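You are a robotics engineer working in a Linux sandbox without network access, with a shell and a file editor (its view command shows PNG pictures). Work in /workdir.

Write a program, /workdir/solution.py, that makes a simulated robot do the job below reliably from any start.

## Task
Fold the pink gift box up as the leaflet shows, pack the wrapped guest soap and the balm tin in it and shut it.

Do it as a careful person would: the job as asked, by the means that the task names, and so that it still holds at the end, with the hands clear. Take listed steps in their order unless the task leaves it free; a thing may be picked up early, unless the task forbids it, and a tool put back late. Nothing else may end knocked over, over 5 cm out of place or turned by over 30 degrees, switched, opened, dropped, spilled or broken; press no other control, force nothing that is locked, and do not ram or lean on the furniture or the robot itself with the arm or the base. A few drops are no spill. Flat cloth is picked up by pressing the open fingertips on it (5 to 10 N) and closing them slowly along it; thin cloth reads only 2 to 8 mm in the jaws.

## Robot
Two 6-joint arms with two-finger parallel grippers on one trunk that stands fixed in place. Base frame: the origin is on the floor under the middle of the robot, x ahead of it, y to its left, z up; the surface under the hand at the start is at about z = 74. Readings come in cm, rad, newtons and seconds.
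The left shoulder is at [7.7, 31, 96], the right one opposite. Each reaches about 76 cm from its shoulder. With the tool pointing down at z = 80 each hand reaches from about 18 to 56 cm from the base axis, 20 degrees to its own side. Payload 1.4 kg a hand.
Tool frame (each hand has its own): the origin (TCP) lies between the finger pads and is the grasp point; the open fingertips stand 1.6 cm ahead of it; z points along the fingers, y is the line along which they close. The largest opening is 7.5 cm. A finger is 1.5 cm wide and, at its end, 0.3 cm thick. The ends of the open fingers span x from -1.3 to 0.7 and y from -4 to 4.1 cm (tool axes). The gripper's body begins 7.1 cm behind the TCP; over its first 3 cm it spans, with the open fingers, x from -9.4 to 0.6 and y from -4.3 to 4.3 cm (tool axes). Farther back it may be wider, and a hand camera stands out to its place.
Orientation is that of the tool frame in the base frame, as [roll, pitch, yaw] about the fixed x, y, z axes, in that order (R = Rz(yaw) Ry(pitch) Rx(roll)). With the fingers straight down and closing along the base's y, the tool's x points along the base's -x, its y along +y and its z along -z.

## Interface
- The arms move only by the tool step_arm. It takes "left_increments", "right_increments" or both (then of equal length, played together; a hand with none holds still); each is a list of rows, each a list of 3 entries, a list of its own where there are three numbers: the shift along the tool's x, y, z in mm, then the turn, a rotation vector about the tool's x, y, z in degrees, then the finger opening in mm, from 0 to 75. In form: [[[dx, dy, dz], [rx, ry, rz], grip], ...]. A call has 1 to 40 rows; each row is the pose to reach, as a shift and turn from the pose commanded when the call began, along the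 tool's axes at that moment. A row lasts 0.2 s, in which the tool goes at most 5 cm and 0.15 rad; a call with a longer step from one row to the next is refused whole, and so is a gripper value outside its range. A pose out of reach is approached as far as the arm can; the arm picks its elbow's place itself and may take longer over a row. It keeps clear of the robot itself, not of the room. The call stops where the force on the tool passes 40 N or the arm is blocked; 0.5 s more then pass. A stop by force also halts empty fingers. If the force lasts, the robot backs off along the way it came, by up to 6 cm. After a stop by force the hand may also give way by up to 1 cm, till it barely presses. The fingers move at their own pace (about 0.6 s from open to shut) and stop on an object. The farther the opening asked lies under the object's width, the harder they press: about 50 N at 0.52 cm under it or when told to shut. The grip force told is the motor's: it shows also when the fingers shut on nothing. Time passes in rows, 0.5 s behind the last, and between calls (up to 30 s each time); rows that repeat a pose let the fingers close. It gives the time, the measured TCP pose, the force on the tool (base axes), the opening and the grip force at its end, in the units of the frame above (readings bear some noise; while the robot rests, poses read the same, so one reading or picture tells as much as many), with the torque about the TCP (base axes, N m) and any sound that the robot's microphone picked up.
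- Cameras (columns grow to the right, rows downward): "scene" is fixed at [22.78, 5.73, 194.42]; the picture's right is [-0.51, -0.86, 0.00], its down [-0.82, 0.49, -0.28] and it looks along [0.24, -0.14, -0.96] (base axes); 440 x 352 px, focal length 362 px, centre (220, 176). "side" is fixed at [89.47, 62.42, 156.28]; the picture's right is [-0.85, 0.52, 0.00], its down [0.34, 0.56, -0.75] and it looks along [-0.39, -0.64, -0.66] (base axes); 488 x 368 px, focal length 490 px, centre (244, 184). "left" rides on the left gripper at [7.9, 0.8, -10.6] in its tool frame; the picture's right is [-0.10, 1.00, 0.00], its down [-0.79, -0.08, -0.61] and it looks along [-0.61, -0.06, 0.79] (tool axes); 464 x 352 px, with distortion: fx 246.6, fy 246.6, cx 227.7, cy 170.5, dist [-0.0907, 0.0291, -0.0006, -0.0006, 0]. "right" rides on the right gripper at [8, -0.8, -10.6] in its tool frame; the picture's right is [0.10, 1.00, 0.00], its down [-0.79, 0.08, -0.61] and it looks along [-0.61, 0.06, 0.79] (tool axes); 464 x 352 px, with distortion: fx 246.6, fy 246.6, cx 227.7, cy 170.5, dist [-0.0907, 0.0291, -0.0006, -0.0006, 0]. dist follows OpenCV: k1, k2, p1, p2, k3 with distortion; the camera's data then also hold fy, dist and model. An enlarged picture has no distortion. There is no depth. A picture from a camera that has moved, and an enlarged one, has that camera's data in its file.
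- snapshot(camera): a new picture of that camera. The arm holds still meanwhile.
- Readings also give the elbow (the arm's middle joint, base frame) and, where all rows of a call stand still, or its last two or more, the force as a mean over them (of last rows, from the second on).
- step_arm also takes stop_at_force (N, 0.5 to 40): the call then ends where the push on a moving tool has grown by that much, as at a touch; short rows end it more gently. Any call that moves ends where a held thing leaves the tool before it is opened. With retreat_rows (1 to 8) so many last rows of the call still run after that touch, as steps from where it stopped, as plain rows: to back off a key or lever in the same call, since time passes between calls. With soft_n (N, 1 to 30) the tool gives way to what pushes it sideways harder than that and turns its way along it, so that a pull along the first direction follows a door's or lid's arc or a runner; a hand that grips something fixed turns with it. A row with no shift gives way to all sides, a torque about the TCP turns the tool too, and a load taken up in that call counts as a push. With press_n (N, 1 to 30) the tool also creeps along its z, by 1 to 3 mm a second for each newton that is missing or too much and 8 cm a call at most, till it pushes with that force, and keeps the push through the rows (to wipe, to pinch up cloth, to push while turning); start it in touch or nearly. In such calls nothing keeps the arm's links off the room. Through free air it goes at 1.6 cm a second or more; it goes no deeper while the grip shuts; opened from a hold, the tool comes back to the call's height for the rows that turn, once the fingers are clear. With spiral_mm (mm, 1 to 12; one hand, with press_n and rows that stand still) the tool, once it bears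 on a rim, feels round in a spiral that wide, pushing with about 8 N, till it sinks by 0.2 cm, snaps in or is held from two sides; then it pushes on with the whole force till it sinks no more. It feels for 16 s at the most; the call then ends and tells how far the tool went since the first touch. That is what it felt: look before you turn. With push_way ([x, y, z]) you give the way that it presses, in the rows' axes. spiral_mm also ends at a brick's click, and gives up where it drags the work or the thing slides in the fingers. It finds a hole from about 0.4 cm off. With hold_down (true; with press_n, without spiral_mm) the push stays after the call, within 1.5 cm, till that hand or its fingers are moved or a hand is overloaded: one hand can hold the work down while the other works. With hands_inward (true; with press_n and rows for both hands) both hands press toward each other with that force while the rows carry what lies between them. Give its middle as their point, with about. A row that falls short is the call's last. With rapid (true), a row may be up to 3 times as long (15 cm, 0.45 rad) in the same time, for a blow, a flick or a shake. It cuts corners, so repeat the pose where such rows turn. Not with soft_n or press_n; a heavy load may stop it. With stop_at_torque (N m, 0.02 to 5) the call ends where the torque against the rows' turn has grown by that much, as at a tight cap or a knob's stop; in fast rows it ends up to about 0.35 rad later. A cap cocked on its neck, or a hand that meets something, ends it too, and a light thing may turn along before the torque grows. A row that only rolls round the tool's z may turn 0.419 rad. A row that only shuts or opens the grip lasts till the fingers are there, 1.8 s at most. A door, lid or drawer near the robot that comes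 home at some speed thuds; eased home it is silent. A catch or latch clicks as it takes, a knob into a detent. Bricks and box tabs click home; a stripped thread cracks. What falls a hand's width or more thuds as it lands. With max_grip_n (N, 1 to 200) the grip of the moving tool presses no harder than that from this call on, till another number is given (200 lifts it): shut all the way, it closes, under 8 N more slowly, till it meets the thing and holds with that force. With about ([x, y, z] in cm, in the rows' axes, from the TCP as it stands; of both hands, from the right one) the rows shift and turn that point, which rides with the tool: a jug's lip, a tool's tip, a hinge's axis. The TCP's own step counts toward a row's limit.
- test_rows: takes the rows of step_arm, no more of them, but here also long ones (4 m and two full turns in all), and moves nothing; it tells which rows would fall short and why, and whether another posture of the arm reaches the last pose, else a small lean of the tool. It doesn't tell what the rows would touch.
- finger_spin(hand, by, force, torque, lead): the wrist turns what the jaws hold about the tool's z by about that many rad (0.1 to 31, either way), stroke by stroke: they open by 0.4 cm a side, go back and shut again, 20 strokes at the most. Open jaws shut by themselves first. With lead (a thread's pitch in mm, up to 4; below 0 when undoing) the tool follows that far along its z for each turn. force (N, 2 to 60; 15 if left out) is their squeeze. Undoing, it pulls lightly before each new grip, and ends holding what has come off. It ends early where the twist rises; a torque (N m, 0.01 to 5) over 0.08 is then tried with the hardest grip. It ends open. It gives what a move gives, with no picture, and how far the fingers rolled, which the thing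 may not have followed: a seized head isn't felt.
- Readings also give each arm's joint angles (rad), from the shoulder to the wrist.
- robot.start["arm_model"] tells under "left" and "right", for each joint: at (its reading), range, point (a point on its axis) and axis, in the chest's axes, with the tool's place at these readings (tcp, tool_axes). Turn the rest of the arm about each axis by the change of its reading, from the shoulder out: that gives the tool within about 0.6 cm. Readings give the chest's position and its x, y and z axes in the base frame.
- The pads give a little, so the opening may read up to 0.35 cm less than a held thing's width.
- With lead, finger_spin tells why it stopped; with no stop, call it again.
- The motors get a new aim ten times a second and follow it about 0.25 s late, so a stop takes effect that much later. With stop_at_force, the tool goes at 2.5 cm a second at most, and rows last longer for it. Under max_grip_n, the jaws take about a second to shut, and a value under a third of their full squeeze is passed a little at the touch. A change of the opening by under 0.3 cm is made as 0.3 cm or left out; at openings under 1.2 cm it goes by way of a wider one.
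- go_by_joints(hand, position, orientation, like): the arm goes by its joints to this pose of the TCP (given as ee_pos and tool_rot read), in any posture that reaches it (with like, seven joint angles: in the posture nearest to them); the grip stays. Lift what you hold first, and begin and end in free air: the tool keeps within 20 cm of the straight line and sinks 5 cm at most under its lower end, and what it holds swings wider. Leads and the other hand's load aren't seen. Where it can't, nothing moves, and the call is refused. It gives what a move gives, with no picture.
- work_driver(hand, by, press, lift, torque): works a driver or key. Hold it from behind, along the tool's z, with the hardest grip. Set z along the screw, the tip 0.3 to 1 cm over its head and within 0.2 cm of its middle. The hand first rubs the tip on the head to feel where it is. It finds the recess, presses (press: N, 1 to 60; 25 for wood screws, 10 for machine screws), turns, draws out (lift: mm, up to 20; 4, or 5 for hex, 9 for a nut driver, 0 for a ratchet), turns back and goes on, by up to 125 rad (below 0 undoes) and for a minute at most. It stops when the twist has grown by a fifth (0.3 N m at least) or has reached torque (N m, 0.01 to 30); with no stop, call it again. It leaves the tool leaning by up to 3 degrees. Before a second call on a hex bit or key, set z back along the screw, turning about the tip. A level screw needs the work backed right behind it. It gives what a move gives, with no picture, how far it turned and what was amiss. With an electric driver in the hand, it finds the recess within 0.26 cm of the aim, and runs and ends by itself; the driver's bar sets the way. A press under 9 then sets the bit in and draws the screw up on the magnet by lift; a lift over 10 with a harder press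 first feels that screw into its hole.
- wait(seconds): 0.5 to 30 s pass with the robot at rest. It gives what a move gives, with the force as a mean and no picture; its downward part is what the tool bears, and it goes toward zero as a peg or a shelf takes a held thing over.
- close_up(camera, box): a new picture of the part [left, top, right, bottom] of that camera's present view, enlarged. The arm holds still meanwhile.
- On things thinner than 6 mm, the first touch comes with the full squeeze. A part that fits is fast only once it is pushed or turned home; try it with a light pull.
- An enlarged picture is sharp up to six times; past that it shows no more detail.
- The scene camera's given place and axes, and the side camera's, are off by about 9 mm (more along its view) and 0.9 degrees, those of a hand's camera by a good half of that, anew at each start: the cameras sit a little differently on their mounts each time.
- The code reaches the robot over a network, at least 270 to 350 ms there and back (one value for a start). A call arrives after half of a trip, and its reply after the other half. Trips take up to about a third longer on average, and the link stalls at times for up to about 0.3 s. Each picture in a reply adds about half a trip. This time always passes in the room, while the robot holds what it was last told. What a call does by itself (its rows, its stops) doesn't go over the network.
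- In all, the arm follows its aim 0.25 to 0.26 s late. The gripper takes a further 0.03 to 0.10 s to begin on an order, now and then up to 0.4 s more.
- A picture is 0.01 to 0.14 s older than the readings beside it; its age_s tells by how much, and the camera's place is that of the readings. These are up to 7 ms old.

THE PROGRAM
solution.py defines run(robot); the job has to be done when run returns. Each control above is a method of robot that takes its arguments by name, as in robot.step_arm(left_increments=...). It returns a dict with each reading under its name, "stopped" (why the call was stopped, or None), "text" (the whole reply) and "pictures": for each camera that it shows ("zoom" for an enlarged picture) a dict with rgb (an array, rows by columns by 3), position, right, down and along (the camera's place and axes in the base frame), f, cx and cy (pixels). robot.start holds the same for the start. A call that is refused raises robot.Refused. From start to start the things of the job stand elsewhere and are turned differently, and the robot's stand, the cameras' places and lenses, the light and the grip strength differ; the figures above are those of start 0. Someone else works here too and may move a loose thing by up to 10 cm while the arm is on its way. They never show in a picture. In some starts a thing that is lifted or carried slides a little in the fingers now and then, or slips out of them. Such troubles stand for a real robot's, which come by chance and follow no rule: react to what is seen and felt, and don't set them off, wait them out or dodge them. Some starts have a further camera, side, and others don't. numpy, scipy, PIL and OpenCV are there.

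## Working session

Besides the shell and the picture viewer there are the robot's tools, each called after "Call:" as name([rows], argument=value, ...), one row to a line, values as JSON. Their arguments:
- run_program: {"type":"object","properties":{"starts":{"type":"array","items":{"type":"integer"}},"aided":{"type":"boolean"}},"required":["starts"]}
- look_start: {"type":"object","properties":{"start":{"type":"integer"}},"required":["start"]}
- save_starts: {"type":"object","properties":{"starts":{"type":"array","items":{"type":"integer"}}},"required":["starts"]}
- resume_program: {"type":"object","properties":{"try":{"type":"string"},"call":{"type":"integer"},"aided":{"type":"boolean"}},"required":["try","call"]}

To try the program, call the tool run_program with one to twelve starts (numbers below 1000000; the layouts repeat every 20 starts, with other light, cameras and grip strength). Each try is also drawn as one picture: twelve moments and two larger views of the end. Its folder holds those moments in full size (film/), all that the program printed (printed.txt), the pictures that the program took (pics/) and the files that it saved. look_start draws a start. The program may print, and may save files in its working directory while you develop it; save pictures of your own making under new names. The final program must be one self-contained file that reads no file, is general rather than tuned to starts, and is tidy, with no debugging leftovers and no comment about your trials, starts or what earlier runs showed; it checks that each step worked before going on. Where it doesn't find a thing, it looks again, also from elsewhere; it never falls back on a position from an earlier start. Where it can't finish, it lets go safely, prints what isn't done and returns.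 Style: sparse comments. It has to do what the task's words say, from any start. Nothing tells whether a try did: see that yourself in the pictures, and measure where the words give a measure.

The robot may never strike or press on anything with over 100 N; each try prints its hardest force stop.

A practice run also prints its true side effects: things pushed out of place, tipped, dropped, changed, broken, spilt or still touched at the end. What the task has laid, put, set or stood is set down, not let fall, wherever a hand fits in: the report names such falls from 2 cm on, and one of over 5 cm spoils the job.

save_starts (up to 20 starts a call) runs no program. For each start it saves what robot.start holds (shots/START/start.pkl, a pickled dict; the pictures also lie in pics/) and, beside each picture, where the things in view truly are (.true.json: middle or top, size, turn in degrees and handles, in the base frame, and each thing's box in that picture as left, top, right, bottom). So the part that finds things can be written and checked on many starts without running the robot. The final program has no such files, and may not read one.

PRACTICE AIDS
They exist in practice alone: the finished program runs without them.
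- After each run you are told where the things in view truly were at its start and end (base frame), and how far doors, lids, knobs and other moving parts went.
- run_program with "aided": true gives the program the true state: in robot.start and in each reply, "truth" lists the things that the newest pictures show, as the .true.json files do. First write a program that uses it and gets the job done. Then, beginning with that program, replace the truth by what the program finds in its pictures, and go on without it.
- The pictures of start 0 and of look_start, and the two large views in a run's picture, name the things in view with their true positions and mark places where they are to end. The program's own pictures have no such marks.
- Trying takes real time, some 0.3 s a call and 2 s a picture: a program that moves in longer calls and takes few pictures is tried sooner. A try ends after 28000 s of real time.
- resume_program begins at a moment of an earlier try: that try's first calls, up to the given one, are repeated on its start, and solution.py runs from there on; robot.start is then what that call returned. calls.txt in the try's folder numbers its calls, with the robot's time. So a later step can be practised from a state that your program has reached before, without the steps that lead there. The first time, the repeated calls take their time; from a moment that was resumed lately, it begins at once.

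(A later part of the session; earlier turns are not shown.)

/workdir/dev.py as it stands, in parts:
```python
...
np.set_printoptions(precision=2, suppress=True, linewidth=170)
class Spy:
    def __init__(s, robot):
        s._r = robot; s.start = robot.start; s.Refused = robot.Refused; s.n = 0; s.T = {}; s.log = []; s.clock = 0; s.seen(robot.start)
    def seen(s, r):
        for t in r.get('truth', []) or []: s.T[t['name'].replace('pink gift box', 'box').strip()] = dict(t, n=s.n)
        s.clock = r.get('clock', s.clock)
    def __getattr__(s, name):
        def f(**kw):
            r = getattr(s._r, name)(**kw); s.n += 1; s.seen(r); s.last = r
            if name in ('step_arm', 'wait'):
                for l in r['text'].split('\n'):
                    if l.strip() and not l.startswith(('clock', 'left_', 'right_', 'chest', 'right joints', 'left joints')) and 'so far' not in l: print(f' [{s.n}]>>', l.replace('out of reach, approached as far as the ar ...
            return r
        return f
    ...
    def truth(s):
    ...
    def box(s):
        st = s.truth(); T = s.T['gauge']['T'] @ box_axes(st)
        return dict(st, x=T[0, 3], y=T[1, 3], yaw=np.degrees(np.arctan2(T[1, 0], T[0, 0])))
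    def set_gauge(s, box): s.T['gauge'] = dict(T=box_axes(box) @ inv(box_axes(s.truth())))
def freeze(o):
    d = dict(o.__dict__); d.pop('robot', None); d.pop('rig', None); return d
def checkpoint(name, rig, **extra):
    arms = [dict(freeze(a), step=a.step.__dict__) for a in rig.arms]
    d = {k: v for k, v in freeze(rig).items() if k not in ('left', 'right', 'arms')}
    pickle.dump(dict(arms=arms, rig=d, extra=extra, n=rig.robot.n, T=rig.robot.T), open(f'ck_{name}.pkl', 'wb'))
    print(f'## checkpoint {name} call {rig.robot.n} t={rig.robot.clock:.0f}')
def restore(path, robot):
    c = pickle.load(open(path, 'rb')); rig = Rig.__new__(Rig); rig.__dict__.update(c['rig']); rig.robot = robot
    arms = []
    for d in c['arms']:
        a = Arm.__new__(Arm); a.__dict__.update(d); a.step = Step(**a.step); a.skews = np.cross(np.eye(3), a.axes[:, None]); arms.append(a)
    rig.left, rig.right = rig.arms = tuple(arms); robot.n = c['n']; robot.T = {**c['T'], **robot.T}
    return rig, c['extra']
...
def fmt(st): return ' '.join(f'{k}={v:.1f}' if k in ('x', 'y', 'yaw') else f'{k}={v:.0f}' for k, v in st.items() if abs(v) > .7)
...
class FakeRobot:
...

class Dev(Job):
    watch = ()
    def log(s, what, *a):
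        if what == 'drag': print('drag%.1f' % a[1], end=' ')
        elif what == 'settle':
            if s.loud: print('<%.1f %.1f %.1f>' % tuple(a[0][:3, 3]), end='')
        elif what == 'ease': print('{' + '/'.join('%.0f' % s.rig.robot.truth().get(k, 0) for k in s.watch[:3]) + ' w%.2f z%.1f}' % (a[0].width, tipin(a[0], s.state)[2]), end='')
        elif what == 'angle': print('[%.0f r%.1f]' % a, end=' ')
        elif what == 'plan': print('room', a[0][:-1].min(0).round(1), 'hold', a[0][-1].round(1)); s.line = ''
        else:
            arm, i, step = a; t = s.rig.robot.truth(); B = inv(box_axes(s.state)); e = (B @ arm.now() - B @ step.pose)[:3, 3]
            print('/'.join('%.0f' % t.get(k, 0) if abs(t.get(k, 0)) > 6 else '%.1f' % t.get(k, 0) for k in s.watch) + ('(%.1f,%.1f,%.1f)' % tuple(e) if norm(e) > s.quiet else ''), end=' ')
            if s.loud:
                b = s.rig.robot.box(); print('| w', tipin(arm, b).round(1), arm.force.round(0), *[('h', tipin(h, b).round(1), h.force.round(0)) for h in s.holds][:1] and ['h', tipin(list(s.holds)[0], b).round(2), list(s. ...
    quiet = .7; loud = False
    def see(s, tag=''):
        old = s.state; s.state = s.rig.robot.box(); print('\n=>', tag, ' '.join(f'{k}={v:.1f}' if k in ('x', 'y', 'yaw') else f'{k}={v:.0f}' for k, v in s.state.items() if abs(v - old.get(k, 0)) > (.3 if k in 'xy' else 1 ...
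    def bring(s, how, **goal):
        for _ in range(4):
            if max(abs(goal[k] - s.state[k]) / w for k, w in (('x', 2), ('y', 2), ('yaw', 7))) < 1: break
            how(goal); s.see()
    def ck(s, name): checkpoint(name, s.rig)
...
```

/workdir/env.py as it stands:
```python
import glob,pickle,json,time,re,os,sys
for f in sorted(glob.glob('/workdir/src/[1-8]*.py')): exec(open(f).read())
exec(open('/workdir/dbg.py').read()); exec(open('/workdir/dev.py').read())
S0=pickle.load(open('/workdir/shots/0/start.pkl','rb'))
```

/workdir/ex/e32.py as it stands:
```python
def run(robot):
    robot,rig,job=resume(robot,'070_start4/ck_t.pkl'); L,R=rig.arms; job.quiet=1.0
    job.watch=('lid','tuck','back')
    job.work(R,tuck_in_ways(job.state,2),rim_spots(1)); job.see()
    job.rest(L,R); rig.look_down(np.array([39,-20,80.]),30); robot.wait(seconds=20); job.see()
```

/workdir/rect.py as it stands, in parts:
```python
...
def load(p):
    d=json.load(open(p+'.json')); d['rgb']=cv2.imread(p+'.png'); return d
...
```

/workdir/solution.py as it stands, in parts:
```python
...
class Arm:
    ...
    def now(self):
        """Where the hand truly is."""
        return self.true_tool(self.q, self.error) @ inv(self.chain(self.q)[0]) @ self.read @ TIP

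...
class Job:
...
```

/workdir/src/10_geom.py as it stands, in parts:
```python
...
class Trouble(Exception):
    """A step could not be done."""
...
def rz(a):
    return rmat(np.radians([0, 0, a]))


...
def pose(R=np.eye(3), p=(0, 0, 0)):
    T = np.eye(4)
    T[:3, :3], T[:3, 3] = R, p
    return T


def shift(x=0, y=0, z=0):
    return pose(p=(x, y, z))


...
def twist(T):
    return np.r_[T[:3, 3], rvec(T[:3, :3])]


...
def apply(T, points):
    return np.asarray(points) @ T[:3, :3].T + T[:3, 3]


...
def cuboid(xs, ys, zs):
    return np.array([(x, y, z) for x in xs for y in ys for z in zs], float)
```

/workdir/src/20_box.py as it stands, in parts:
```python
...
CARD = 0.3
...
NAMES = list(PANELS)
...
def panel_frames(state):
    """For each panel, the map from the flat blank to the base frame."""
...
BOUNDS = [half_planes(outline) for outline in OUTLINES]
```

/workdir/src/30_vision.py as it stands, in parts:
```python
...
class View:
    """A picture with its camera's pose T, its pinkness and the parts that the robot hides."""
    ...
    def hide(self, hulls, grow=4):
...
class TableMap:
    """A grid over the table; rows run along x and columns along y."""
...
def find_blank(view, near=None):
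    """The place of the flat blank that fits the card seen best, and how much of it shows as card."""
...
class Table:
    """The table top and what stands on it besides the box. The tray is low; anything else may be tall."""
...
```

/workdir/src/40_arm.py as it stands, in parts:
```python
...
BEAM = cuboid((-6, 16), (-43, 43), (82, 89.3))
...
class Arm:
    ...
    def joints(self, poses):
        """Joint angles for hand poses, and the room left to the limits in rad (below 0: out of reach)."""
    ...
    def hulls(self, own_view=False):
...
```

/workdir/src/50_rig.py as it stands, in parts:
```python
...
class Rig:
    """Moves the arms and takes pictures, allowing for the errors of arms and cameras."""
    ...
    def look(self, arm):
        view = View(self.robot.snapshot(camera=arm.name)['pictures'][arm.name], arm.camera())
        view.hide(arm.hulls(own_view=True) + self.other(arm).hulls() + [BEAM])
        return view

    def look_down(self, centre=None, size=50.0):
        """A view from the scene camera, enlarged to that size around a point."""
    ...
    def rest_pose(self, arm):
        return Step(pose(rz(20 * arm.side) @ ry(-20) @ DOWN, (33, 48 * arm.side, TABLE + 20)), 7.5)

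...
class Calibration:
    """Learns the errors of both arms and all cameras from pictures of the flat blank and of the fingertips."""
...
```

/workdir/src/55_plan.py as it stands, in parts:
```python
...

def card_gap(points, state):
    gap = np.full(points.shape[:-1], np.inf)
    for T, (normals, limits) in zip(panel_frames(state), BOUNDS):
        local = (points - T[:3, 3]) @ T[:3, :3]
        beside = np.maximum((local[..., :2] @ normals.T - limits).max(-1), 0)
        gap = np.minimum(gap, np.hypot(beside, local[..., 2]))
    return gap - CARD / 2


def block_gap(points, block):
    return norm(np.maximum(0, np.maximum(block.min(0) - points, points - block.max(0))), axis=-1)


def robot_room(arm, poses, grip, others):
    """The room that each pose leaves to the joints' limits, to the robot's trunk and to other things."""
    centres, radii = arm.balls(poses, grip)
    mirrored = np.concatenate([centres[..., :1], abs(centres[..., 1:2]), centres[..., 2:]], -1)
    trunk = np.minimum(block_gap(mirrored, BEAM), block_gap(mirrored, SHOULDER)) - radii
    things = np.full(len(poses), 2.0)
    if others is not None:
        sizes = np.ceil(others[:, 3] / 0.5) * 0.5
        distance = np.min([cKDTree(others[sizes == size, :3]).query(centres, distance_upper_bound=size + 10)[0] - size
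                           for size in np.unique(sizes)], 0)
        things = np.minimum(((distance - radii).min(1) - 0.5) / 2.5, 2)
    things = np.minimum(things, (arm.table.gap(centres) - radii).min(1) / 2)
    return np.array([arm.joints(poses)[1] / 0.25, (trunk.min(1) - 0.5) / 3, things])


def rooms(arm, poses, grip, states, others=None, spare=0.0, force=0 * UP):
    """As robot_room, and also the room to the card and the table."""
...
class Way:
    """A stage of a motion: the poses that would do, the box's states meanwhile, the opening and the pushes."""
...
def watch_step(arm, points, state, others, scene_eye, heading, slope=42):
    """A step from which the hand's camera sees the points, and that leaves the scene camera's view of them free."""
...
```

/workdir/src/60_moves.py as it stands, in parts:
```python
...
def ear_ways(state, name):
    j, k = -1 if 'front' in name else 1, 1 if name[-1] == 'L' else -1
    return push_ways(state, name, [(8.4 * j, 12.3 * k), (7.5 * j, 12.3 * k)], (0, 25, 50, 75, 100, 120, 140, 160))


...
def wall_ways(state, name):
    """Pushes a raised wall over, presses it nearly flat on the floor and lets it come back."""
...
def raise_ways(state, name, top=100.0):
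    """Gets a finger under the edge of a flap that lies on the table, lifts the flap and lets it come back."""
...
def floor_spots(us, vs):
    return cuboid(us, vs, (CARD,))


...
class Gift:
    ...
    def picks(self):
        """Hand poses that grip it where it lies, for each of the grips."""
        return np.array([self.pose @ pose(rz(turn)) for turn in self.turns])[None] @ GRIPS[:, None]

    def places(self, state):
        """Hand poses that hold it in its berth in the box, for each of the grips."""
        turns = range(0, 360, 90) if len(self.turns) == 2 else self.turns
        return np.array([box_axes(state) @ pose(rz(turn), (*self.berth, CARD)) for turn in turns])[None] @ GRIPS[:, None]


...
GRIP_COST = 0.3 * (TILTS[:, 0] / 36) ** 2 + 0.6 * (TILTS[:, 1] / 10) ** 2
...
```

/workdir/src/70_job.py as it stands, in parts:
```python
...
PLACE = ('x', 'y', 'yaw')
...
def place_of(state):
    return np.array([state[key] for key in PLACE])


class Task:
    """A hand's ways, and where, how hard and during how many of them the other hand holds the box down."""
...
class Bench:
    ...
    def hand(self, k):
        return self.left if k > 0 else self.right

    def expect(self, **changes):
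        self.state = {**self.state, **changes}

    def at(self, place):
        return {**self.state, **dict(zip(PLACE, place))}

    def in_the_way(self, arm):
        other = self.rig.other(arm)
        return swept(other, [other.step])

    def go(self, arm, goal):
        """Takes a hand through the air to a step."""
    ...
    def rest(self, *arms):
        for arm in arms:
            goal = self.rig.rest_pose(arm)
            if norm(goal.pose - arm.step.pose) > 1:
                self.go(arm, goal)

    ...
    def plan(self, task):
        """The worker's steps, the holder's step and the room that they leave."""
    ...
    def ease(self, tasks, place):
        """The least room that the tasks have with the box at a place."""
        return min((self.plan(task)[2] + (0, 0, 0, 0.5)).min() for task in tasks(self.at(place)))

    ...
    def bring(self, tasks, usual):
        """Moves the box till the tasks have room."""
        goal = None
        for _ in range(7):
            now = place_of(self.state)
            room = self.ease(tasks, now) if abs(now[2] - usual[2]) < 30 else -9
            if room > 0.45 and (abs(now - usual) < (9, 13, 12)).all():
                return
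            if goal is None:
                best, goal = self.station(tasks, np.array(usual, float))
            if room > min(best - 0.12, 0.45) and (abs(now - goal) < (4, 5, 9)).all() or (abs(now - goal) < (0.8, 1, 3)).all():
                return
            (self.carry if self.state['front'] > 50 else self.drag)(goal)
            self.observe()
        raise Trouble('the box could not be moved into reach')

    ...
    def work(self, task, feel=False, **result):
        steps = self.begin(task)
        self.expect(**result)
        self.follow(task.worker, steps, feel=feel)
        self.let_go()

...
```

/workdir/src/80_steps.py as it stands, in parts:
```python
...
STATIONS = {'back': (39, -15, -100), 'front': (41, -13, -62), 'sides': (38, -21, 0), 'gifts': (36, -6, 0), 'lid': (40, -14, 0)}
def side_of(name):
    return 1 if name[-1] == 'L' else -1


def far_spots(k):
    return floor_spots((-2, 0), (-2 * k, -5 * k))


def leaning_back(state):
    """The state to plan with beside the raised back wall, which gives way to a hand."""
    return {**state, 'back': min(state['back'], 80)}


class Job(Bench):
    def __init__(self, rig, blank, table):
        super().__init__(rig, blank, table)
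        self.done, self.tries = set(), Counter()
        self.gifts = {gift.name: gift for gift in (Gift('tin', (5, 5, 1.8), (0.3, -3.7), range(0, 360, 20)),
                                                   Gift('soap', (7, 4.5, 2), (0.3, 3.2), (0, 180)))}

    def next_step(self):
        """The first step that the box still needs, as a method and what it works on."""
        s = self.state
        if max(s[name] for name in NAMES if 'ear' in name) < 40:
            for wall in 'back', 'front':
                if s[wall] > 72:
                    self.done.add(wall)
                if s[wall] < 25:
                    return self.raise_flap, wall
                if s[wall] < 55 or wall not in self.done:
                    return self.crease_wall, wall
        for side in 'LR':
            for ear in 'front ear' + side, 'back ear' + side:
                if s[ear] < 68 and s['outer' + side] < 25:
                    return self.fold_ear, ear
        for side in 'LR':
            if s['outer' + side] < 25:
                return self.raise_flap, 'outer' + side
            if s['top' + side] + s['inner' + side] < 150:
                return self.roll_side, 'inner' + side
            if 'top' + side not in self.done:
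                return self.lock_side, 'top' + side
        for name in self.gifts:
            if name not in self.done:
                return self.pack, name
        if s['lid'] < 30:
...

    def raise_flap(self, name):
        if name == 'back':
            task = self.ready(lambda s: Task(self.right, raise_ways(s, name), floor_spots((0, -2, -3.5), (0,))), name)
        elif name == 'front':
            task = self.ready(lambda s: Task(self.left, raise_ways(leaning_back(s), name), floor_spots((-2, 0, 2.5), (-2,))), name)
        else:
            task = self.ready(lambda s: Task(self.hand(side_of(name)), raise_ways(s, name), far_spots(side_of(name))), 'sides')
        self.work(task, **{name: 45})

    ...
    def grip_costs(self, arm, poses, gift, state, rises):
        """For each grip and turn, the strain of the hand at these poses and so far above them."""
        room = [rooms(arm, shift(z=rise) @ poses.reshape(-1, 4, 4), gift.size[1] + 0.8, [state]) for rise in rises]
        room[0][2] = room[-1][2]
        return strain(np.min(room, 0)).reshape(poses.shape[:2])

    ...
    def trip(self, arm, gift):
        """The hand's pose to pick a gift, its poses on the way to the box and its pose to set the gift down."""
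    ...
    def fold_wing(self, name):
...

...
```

```bash
cd /workdir && python - <<'E'
s=open('dev.py').read()
s=s[:s.index('class Dev(Job)')]
s=s.replace("""                    if l.strip() and not l.startswith(('clock', 'left_', 'right_', 'chest', 'right joints', 'left joints')) and 'so far' not in l: print(f' [{s.n}]>>', l.replace('out of reach, approached as far as the arm can','OOR').replace('; the commanded pose is now the measured one','')[:110])
""","""                    if l.strip() and not l.startswith(('clock', 'left_', 'right_', 'chest', 'right joints', 'left joints')) and 'so far' not in l: say(f' [{s.n}]>>', l.replace('out of reach, approached as far as the arm can','OOR').replace('; the commanded pose is now the measured one','')[:110], end=' ')
            if 'box' in s.T:
                with open('trace.txt', 'a') as f: f.write(f"{s.n} {s.clock:.0f} {name} " + fmt(s.truth()) + ''.join(' | %s %s %.0f' % (k[-4:], np.array(s.T[k]['centre']), s.T[k]['yaw']) for k in GIFT_NAMES.values() if k in s.T) + '\\n')
""")
s=s.replace("class Spy:","""GIFT_NAMES = {'soap': 'wrapped guest soap', 'tin': 'balm tin'}
def say(*a, **k):
    with open('log.txt', 'a') as f: print(*a, **k, file=f)
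class Spy:""")
s=s.replace("print(f'## checkpoint {name} call {rig.robot.n} t={rig.robot.clock:.0f}')","pass")
s=s.replace("d.pop('rig', None); return d","d.pop('rig', None); d.pop('table', None); return d")
s+='''def thaw(cls, d):
    o = cls.__new__(cls); o.__dict__.update(d); return o
def pack_view(v): return dict(rgb=v.rgb, T=v.T, f=v.f, dist=v.dist, cx=v.centre[0] + .5, cy=v.centre[1] + .5, hidden=v.hidden)
def unpack_view(d):
    v = View(d, d['T']); v.hidden = d['hidden']; return v
def short(k): return k.replace('front ear', 'fe').replace('back ear', 'be').replace('outer', 'o').replace('inner', 'i').replace('top', 't').replace('wing', 'w')
def diff(a, b, tol=1.5): return ' '.join(f'{k}={v:.1f}' if k in PLACE else f'{short(k)}={v:.0f}' for k, v in a.items() if abs(v - b.get(k, 0)) > (.3 if k in 'xy' else tol))
class Dev(Job):
    use_truth = True; stop = None; tag = ''
    def true_state(s): return {**dict.fromkeys(NAMES[1:], 0.), **s.rig.robot.box()}
    def observe(s):
        views = s.views(); r = s.rig.robot; truth = s.true_state()
        pickle.dump(dict(tag=s.tag, seen=s.seen, expected=s.state, truth=truth, views=[pack_view(v) for v in views], gifts=s.true_gifts()), open(f'obs_{r.n:04d}.pkl', 'wb'))
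        if s.use_truth: new = truth
        else:
            new = s.estimate(views); err = {k: new[k] - truth[k] for k in new}
            say('\\n   err', ' '.join(f'{short(k)}={v:.1f}' for k, v in err.items() if abs(v) > (.2 if k in 'xy' else .8 if k == 'yaw' else 4)), end='')
        say('\\n  =>', diff(truth, s.seen), f'[n{r.n} t{r.clock:.0f}]'); s.state = s.seen = new; s.ck()
    def true_gifts(s):
        r = s.rig.robot
        return {k: r.T['gauge']['T'] @ pose(rz(r.T[n]['yaw']), np.r_[r.T[n]['centre'][:2], r.T[n]['foot_top_z'][0]]) for k, n in GIFT_NAMES.items() if n in r.T}
    def find(s, gift, arm=None):
        if arm is None:
            guess = s.true_gifts().get(gift.name, shift(40, 22, 74.4)); pts = apply(guess, cuboid((-9, 9), (-9, 9), (0,)))
            s.go(s.left, watch_step(s.left, pts, s.state, s.in_the_way(s.left), s.rig.scene_pose[:3, 3], 0, 65))
            views = [s.rig.look_down(guess[:3, 3], 40), s.rig.look(s.left)]
        else: views = [s.rig.look(arm)]
        pickle.dump(dict(name=gift.name, truth=s.true_state(), views=[pack_view(v) for v in views], gifts=s.true_gifts()), open(f'gift_{s.rig.robot.n:04d}.pkl', 'wb'))
        gift.pose = s.true_gifts()[gift.name]; say(' gift', gift.pose[:3, 3].round(1), end='')
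    def next_step(s):
        n = Job.next_step(s); s.tag = n and n[0].__name__ + ' ' + n[1]
        if s.stop and s.tag and s.tag.startswith(s.stop): raise Trouble('stop')
        if n and getattr(s, 'said', None) != (s.tag, s.rig.robot.n): s.said = (s.tag, s.rig.robot.n); say('#', s.tag, end=' ')
        return n
    def drag(s, place): say('drag', np.round(place), end=' '); Job.drag(s, place)
    def carry(s, place): say('carry', np.round(place), end=' '); Job.carry(s, place)
    def begin(s, task):
        room = s.plan(task)[2]; say('room', room[:-1].min(0).round(1), room[-1].round(1), end=' '); return Job.begin(s, task)
    def follow(s, worker, steps, pace=.8, feel=False):
        s.following = (worker, s.true_state())
        try: Job.follow(s, worker, steps, pace, feel)
        finally: s.following = None
    following = None
    def must(s, paths, **o):
        try: Job.must(s, paths, **o)
        finally:
            if s.following:
                t = s.true_state(); name = s.tag.split(' ', 1)[1]; keys = {'inner': ['outer' + name[-1], 'top' + name[-1], name], 'lid': ['lid', 'tuck'], 'tuck': ['lid', 'tuck']}.get(name.rstrip('LR'), [name])
                say('/'.join('%.0f' % t[k] for k in keys), end=' ')
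    def back_off(s): say('\\n  !! back off', end=' '); Job.back_off(s)
    def ck(s):
        d = {k: v for k, v in s.__dict__.items() if k in ('state', 'seen', 'done', 'tries')}
        checkpoint(f'{s.rig.robot.n:04d}', s.rig, job=d, gifts={k: g.pose for k, g in s.gifts.items()}, table=dict(maps=s.table.maps, white=s.table.white))
def resume(robot, path, cls=None):
    robot = Spy(robot); rig, ex = restore(glob.glob('/workdir/runs/' + path)[-1], robot)
    table = thaw(Table, dict(ex['table'], grid=TableMap(.5))); job = (cls or Dev)(rig, ex['job']['state'], table); job.__dict__.update(ex['job'])
    for k, T in ex['gifts'].items(): job.gifts[k].pose = T
    return job
def fresh(robot, cls=None):
    robot = Spy(robot); rig = Rig(robot); first = rig.look_down(); rig.rest(); cal = Calibration(rig); blank = cal.run()
    robot.set_gauge(blank); first.T = rig.scene_pose; views = [first, rig.look_down()]; say('cal misfit %.2f' % cal.misfit, fmt(blank), 'gauge', twist(robot.T['gauge']['T']))
    pickle.dump(dict(views=[pack_view(v) for v in views], blank=blank), open('table.pkl', 'wb'))
    job = (cls or Dev)(rig, blank, Table(views, blank)); job.ck(); return job
def finish(job):
    try: job.run(); print('DONE', end=' '); job.rest(*job.rig.arms)
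    except Trouble as t: print('FAILED', t, end=' ')
    print(job.tag, f't={job.rig.robot.clock:.0f} n={job.rig.robot.n} cpu={time.process_time():.0f}', {k: v for k, v in job.tries.items() if v > 1})
import glob
'''
open('dev.py','w').write(s)
E
cat > t30.py <<'E'
exec(open('env.py').read())
L=pickle.load(open('layouts.pkl','rb'))
class Off(Dev):
    def observe(s): s.seen=s.state
    def drag(s,p): print('[%.0f %.0f %.0f]'%tuple(p),end=''); s.state=s.at(p)
    carry=drag
    def ready(s,task,station):
        t=Job.ready(s,task,station); r=s.plan(t)[2]; print(' %.1f/%.1f'%(r[:,:3].min(),r[:,3].min()),end=' '); raise StopIteration
    def find(s,g,arm=None): pass
for n in eval(sys.argv[1]):
    S=pickle.load(open(f'shots/{n}/start.pkl','rb')); rig=Rig(FakeRobot(S)); v=View(rig.scene_picture,rig.scene_pose); v.hide(rig.left.hulls()+rig.right.hulls()+[BEAM],2)
    b,_=find_blank(v); j=Off(rig,b,Table([v],b)); t0=time.time(); print('\n',n,end=': ')
    for a in rig.arms: a.step=rig.rest_pose(a)
    for f,name,res in [(j.raise_flap,'back',45),(j.crease_wall,'back',88),(j.raise_flap,'front',45),(j.crease_wall,'front',85)]+[(j.fold_ear,e,82) for e in ('front earL','back earL','front earR','back earR')]+[(j.raise_flap,'outerL',45),(j.roll_side,'innerL',90),(j.raise_flap,'outerR',45),(j.roll_side,'innerR',90)]:
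        try: f(name)
        except StopIteration: pass
        j.expect(**{name:res})
        if 'inner' in name: j.expect(**{'top'+name[-1]:90,'outer'+name[-1]:90}); j.done.add('top'+name[-1])
    for g in j.gifts.values():
        t=L[n][{'tin':' tin','soap':'soap'}[g.name]]; g.pose=pose(rz(t['yaw']),(*t['centre'][:2],74.4)); arm=j.left
        cost = GRIP_COST + j.grip_costs(arm, g.picks(), g, j.state, (0, 5)).min(1); good=cost<cost.min()+.6
        j.bring(lambda s: [Task(arm, [Way(g.places(s)[good].reshape(-1, 4, 4), [s], g.size[1] + 0.8)])], STATIONS['gifts'])
        pick,path,place=j.trip(arm,g); print(g.name,'tilt %.0f'%np.degrees(np.arccos(-pick[2,2])),arm.joints(pick)[1].round(2),rooms(arm,np.r_[path,[place]],g.size[1],[j.state]).min(1).round(1),end=' ')
    for w in 'wingL','wingR':
        try: j.fold_wing(w)
        except StopIteration: j.expect(**{w:88})
    j.bring(j.closing,STATIONS['lid']); print('close %.1f'%j.ease(j.closing,place_of(j.state)),'t%.0f'%(time.time()-t0),end='')
E
timeout 550 python t30.py "[0,13,6]"; rm -f log.txt
```

```text
 0: [39 -12 -100] 0.8/0.9 [39 -15 -100] 0.6/0.3 [43 -19 -50] 0.3/0.6 [39 -22 -62] 0.9/0.8 [38 -24 0] 1.1/0.8  0.8/0.8  0.5/0.7  0.7/0.7  0.5/0.6 [38 -21 0] 1.1/0.2  0.6/0.4  0.9/0.1 [36 -9 0]tin tilt 30 0.95 [2.5 1.7 1.2 0.8] soap tilt 24 0.59 [2.4 0.9 1.2 0.8]  1.2/0.9  1.0/0.6 close 0.7 t128
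 13: [39 -18 -100] 0.6/0.5 [35 -24 -88] 0.7/0.5 [37 -22 -50] 0.5/0.4 [39 -25 -50] 0.6/0.6 [36 -27 0] 0.9/0.8  1.1/0.8 [34 -24 12] 0.7/1.0  0.7/0.8 [38 -33 12] 0.7/0.6 [38 -21 0] 1.1/0.2  0.6/0.4  0.9/0.1 [34 -12 0]tin tilt 30 1.25 [2.5 1.1 1.2 0.7] soap tilt 24 0.9 [2.7 0.2 1.1 0.8]  1.1/0.9  0.9/0.6 [38 -20 0]close 0.8 t215
 6: [41 -15 -100] 1.0/0.5  1.2/0.8 [41 -13 -62] 0.4/0.8 [41 -19 -50] 1.0/0.4 [38 -21 0] 1.1/0.8  1.2/0.8  0.8/0.5  0.9/0.8  1.0/0.6  1.1/0.2  0.6/0.4  0.9/0.1 [36 -6 0]tin tilt 30 1.1 [2.3 1.7 1.2 0.8] soap tilt 24 0.65 [2.4 0.9 1.2 0.8]  1.0/1.0  1.2/0.6 close 0.9 t120
```

```bash
cd /workdir && cat > t31.py <<'E'
exec(open('env.py').read())
import cProfile,pstats
S=pickle.load(open(f'shots/6/start.pkl','rb')); rig=Rig(FakeRobot(S)); v=View(rig.scene_picture,rig.scene_pose); v.hide(rig.left.hulls()+rig.right.hulls()+[BEAM],2)
b,_=find_blank(v); j=Job(rig,b,Table([v],b))
def f():
    s={**j.at((38,-21,0)),'back':85,'front':85}
    t0=time.time(); r=j.plan(Task(j.left,ear_ways(s,'front earL'),far_spots(1)))[2]; print('ear',time.time()-t0,r.min(0))
    for p in ((41,-13,-62),(41,-16,-55),(43,-13,-62),(41,-16,-45)):
        s={**j.at(p),'back':80}
        t0=time.time(); r=j.plan(Task(j.left,raise_ways(s,'front'),floor_spots((-2,0,2.5),(-2,))))[2]; print('raise',round(time.time()-t0,1),r[:-1].min(0),r[-1],end=' ')
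        o,fl=wall_ways({**s,'front':45},'front'); t0=time.time(); r=j.plan(Task(j.left,o+fl,floor_spots((1,2.5),(-3,)),len(o),13))[2]; print('crease',round(time.time()-t0,1),r[:-1].min(0),r[-1])
cProfile.run('f()','/tmp/p'); pstats.Stats('/tmp/p').sort_stats('tottime').print_stats(9)
E
OMP_NUM_THREADS=1 python t31.py | grep -v '^$' | cut -c1-150
```

```text
ear 4.544170141220093 [1.33 1.1  2.   0.82]
raise 2.1 [1.69 2.47 2.   1.04] [0.59 1.49 0.45 0.78] crease 2.5 [1.6  2.45 2.   1.11] [1.85 2.25 0.33 0.38]
raise 2.2 [1.43 1.85 2.   1.04] [0.71 1.46 0.41 0.9 ] crease 2.4 [1.5  2.03 2.   1.17] [1.87 2.37 0.43 0.63]
raise 2.0 [1.42 3.14 2.   1.04] [0.55 2.14 0.47 0.78] crease 2.4 [1.57 3.12 1.67 1.11] [1.13 1.62 0.43 0.31]
raise 2.2 [1.24 1.12 2.   1.04] [0.57 2.67 0.47 0.28] crease 2.4 [1.24 0.93 2.   1.1 ] [1.19 1.32 0.21 0.34]
Sun Dec 27 05:49:48 2026    /tmp/p
         850216 function calls (850148 primitive calls) in 22.688 seconds
   Ordered by: internal time
   List reduced from 255 to 9 due to restriction <9>
   ncalls  tottime  percall  cumtime  percall filename:lineno(function)
    12573    8.829    0.001    8.829    0.001 {method 'reduce' of 'numpy.ufunc' objects}
      232    6.553    0.028   15.066    0.065 <string>:16(card_gap)
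      331    3.949    0.012    5.631    0.017 <string>:29(robot_room)
     1872    0.643    0.000    0.656    0.000 <string>:87(chain)
      662    0.320    0.000    0.630    0.001 <string>:25(block_gap)
     1687    0.268    0.000    0.350    0.000 <string>:114(joints)
       18    0.199    0.011   22.332    1.241 <string>:77(choose)
      662    0.180    0.000    0.180    0.000 <string>:72(pixels)
      662    0.157    0.000    0.395    0.001 <string>:253(outside)
```

```bash
cd /workdir && python - <<'E'
s=open('src/55_plan.py').read()
a=s.index('def card_gap'); b=s.index('def robot_room')
s=s[:a]+'''def card_gap(points, state):
    columns = np.float32(points.reshape(-1, 3).T, order='C')
    square = np.full(columns.shape[1], np.inf, np.float32)
    for T, (normals, limits) in zip(np.linalg.inv(panel_frames(state)), BOUNDS):
        planes = np.float32(np.r_[T[2:3], normals @ T[:2] - limits[:, None] * T[3]])
        beyond = planes[:, :3] @ columns + planes[:, 3:]
        square = np.minimum(square, beyond[0] ** 2 + beyond[1:].max(0).clip(0) ** 2)
    return np.sqrt(square).reshape(points.shape[:-1]) - CARD / 2


def block_gap(points, block):
    middle, half = block.mean(0), np.ptp(block, axis=0) / 2
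    return np.sqrt(sum((abs(points[..., i] - middle[i]) - half[i]).clip(0) ** 2 for i in range(3)))


'''+s[b:]
s=s.replace("""        distance = np.min([cKDTree(others[sizes == size, :3]).query(centres, distance_upper_bound=size + 10)[0] - size
                           for size in np.unique(sizes)], 0)
""","""        cells, where = np.unique(np.int64(centres.reshape(-1, 3) / 0.5 + 500.5) @ (1 << 20, 1 << 10, 1), return_inverse=True)
        cells = (np.c_[cells >> 20, cells >> 10 & 1023, cells & 1023] - 500) * 0.5
        distance = np.min([cKDTree(others[sizes == size, :3]).query(cells, distance_upper_bound=size + 9)[0] - size
                           for size in np.unique(sizes)], 0)[where].reshape(centres.shape[:2])
""") if 0 else s
open('src/55_plan.py','w').write(s)
s=open('src/70_job.py').read()
s=s.replace("""        return min((self.plan(task)[2] + (0, 0, 0, 0.5)).min() for task in tasks(self.at(place)))""",
"""        return min((self.plan(task)[2] + (0, 0, 0.25, 0.5)).min() for task in tasks(self.at(place)))""")
open('src/70_job.py','w').write(s)
s=open('src/80_steps.py').read()
a=s.index('    def raise_flap'); b=s.index('        steps = self.begin(task)\n        self.expect(**{name: 141})')
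s=s[:a]+'''    def wall_tasks(self, state, name):
        """The tasks that raise the back or the front wall and crease it."""
        state = {**state, 'back': min(state['back'], 80)}
        over, flat = wall_ways({**state, name: state[name] if state[name] > 25 else 45}, name)
        worker, near, clear = {'back': (self.right, floor_spots((0, -2, -3.5), (0,)), floor_spots((-3.2, -3.9), (-4, -1, 2))),
                               'front': (self.left, floor_spots((-2, 0, 2.5), (-2,)), floor_spots((1, 2.5), (-3,)))}[name]
        return [Task(worker, raise_ways(state, name), near), Task(worker, over + flat, clear, len(over), 13)][int(state[name] > 25):]

    def raise_wall(self, name):
        self.bring(lambda state: self.wall_tasks(state, name), STATIONS[name])
        self.work(self.wall_tasks(self.state, name)[0], **{name: 45})

    def raise_side(self, name):
        k = side_of(name)
        self.work(self.ready(lambda s: Task(self.hand(k), raise_ways(s, name), far_spots(k)), 'sides'), **{name: 45})

    def crease_wall(self, name):
        """Presses a raised wall nearly flat, so that it stays upright."""
        task = self.ready(lambda state: self.wall_tasks(state, name)[-1], name)
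'''+s[b:]
s=s.replace("return self.raise_flap, wall","return self.raise_wall, wall").replace("return self.raise_flap, 'outer'","return self.raise_side, 'outer'")
a=s.index('def leaning_back'); b=s.index('class Job')
s=s[:a]+s[b:]
open('src/80_steps.py','w').write(s)
s=open('t30.py').read()
s=s.replace("(j.raise_flap,'back'","(j.raise_wall,'back'").replace("(j.raise_flap,'front'","(j.raise_wall,'front'").replace("j.raise_flap","j.raise_side").replace("    def find","    def work(s,t,*a,**k): r=s.plan(t)[2]; print(' %.1f/%.1f'%(r[:,:3].min(),r[:,3].min()),end=' ')\n    def find")
open('t30.py','w').write(s)
E
export OMP_NUM_THREADS=1 OPENBLAS_NUM_THREADS=1; python t31.py | grep -v '^$' | cut -c1-150 | tail -12 | head -9; (timeout 550 python t30.py "[0,13,12]" > /tmp/a &  timeout 550 python t30.py "[2,8,17]" > /tmp/b; wait); cat /tmp/a /tmp/b; rm -f log.txt
```

```text
 0: 
 2: Traceback (most recent call last):
  File "/workdir/t31.py", line 12, in <module>
    cProfile.run('f()','/tmp/p'); pstats.Stats('/tmp/p').sort_stats('tottime').print_stats(9)
    ~~~~~~~~~~~~^^^^^^^^^^^^^^^^
    return _pyprofile._Utils(Profile).run(statement, filename, sort)
           ~~~~~~~~~~~~~~~~~~~~~~~~~~~~~~^^^^^^^^^^^^^^^^^^^^^^^^^^^
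    prof.run(statement)
    ~~~~~~~~^^^^^^^^^^^
    return self.runctx(cmd, dict, dict)
           ~~~~~~~~~~~^^^^^^^^^^^^^^^^^
    exec(cmd, globals, locals)
    ~~~~^^^^^^^^^^^^^^^^^^^^^^
  File "<string>", line 1, in <module>
  File "/workdir/t31.py", line 7, in f
    t0=time.time(); r=j.plan(Task(j.left,ear_ways(s,'front earL'),far_spots(1)))[2]; print('ear',time.time()-t0,r.min(0))
                      ~~~~~~^^^^^^^^^^^^^^^^^^^^^^^^^^^^^^^^^^^^^^^^^^^^^^^^^^^^
  File "<string>", line 155, in plan
  File "<string>", line 85, in choose
  File "<string>", line 55, in rooms
  File "<string>", line 17, in card_gap
TypeError: function takes at most 1 argument (2 given)
Traceback (most recent call last):
  File "/workdir/t30.py", line 16, in <module>
    try: f(name)
         ~^^^^^^
  File "<string>", line 85, in raise_wall
  File "<string>", line 199, in bring
  File "<string>", line 177, in station
  File "<string>", line 155, in plan
  File "<string>", line 85, in choose
  File "<string>", line 55, in rooms
  File "<string>", line 17, in card_gap
TypeError: function takes at most 1 argument (2 given)
Traceback (most recent call last):
  File "/workdir/t30.py", line 16, in <module>
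    try: f(name)
         ~^^^^^^
  File "<string>", line 85, in raise_wall
  File "<string>", line 199, in bring
  File "<string>", line 177, in station
  File "<string>", line 155, in plan
  File "<string>", line 85, in choose
  File "<string>", line 55, in rooms
  File "<string>", line 17, in card_gap
TypeError: function takes at most 1 argument (2 given)
```

```bash
cd /workdir && sed -i "s/columns = np.float32(points.reshape(-1, 3).T, order='C')/columns = np.ascontiguousarray(points.reshape(-1, 3).T, np.float32)/; s/np.linalg.inv(panel_frames(state))/inv(panel_frames(state))/" src/55_plan.py
export OMP_NUM_THREADS=1 OPENBLAS_NUM_THREADS=1; python t31.py 2>&1| grep -v '^$' | cut -c1-150 | tail -12 | head -7; (timeout 550 python t30.py "[0,13,12]" > /tmp/a 2>&1 &  timeout 550 python t30.py "[2,8,17]" > /tmp/b 2>&1; wait); tail -n 4 /tmp/a /tmp/b; rm -f log.txt
```

```text
   Ordered by: internal time
   List reduced from 262 to 9 due to restriction <9>
   ncalls  tottime  percall  cumtime  percall filename:lineno(function)
      331    3.738    0.011    4.886    0.015 <string>:31(robot_room)
      232    0.876    0.004    1.299    0.006 <string>:16(card_gap)
     1872    0.599    0.000    0.610    0.000 <string>:87(chain)
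    12573    0.328    0.000    0.328    0.000 {method 'reduce' of 'numpy.ufunc' objects}
==> /tmp/a <==

 0: [35 -9 -100] 0.5/0.9  0.4/0.7 [43 -19 -50] 0.3/0.6 [39 -22 -62] 0.9/0.8 [38 -24 0] 1.1/0.8  0.8/0.8  0.5/0.7  0.7/0.7  0.5/0.6 [38 -21 0] 1.1/0.2  0.6/0.4  0.9/0.1 [36 -9 0]tin tilt 30 0.95 [2.5 1.7 1.2 0.8] soap tilt 24 0.59 [2.4 0.9 1.2 0.8]  1.2/0.9  1.0/0.6 close 0.7 t65
 13: [35 -24 -100] 0.4/0.5 [35 -24 -88] 0.7/0.5 [41 -22 -38] 0.2/0.6 [39 -25 -50] 0.6/0.6 [36 -27 0] 0.9/0.8  1.1/0.8 [34 -24 12] 0.7/1.0  0.7/0.8 [38 -33 12] 0.7/0.6 [38 -21 0] 1.1/0.2  0.6/0.4  0.9/0.1 [34 -12 0]tin tilt 30 1.25 [2.5 1.1 1.2 0.7] soap tilt 24 0.9 [2.7 0.2 1.1 0.8]  1.1/0.9  0.9/0.6 [38 -20 0]close 0.8 t99
 12: [37 -12 -100] 0.9/0.9  1.1/0.8 [37 -7 -50] 0.4/0.3 [37 -13 -62] 0.4/0.4 [38 -21 0] 1.1/0.8  1.2/0.8  0.8/0.5  0.9/0.8  1.0/0.6  1.1/0.2  0.6/0.4  0.9/0.1 [36 -6 0]tin tilt 30 0.49 [2.  1.6 2.  0.8] [32 -9 0]soap tilt 12 0.7 [1.3 0.4 2.  0.1]  1.1/0.8  1.0/0.6 [40 -14 0]close 1.1 t63
==> /tmp/b <==

 2: [37 -12 -100] 0.9/0.9  1.1/0.8 [43 -16 -62] 0.5/0.7  0.6/0.3 [38 -21 0] 1.1/0.8  1.3/0.8  0.8/0.5  0.9/0.8  1.0/0.6  0.6/0.2  0.6/0.4  0.9/0.1 [36 -6 0]tin tilt 30 0.41 [1.8 1.5 1.6 0.8] soap tilt 24 0.85 [2.9 0.9 1.2 0.8]  1.1/0.8  1.2/0.6 close 1.0 t50
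 8: [39 -12 -100] 0.8/0.9  1.1/0.8 [41 -16 -62] 0.5/0.8  0.6/0.3 [38 -21 0] 1.1/0.8  1.0/0.8  0.8/0.5  0.9/0.8  1.0/0.6  1.1/0.2  0.6/0.4  0.9/0.1 [36 -6 0]tin tilt 30 0.79 [2.3 1.7 1.2 0.8] soap tilt 24 0.65 [2.4 0.9 1.1 0.8]  1.0/1.0  1.2/0.6 close 1.0 t42
 17: [37 -12 -100] 0.9/0.9  1.1/0.8 [41 -16 -62] 0.5/0.8  0.6/0.3 [38 -21 0] 1.1/0.8  1.1/0.8  0.8/0.5  0.9/0.8  1.0/0.6  1.1/0.2  0.6/0.4  0.9/0.1 [36 -12 0]tin tilt 30 0.4 [1.8 1.9 2.  0.8] soap tilt 24 0.67 [2.3 0.9 2.  0.8]  1.4/1.0  0.9/0.6 close 1.0 t39
```

```bash
cd /workdir && python - <<'E'
s=open('src/70_job.py').read()
s=s.replace("if room > 0.45 and (abs(now - usual) < (9, 13, 12)).all():","if room > 0.35 and (abs(now - usual) < (9, 13, 12)).all():")
s=s.replace("if room > min(best - 0.12, 0.45) and (abs(now - goal) < (4, 5, 9)).all() or (abs(now - goal) < (0.8, 1, 3)).all():","if room > best - 0.15 or room > 0.35 and abs(now[2] - goal[2]) < 9 or (abs(now - goal) < (0.8, 1, 3)).all():")
open('src/70_job.py','w').write(s)
E
cat > ex/full.py <<'E'
def run(robot): finish(fresh(robot))
E
cat > mk.sh <<'E'
#!/bin/bash
# mk.sh [experiment]: build solution.py
if [ -z "$1" ]; then cat src/*.py > solution.py; else (echo "import os; os.environ['OMP_NUM_THREADS']=os.environ['OPENBLAS_NUM_THREADS']='1'"; cat src/[1-8]*.py dev.py ex/$1.py) > solution.py; fi
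python -m py_compile solution.py
E
./mk.sh full
```

```text
(no output)
```

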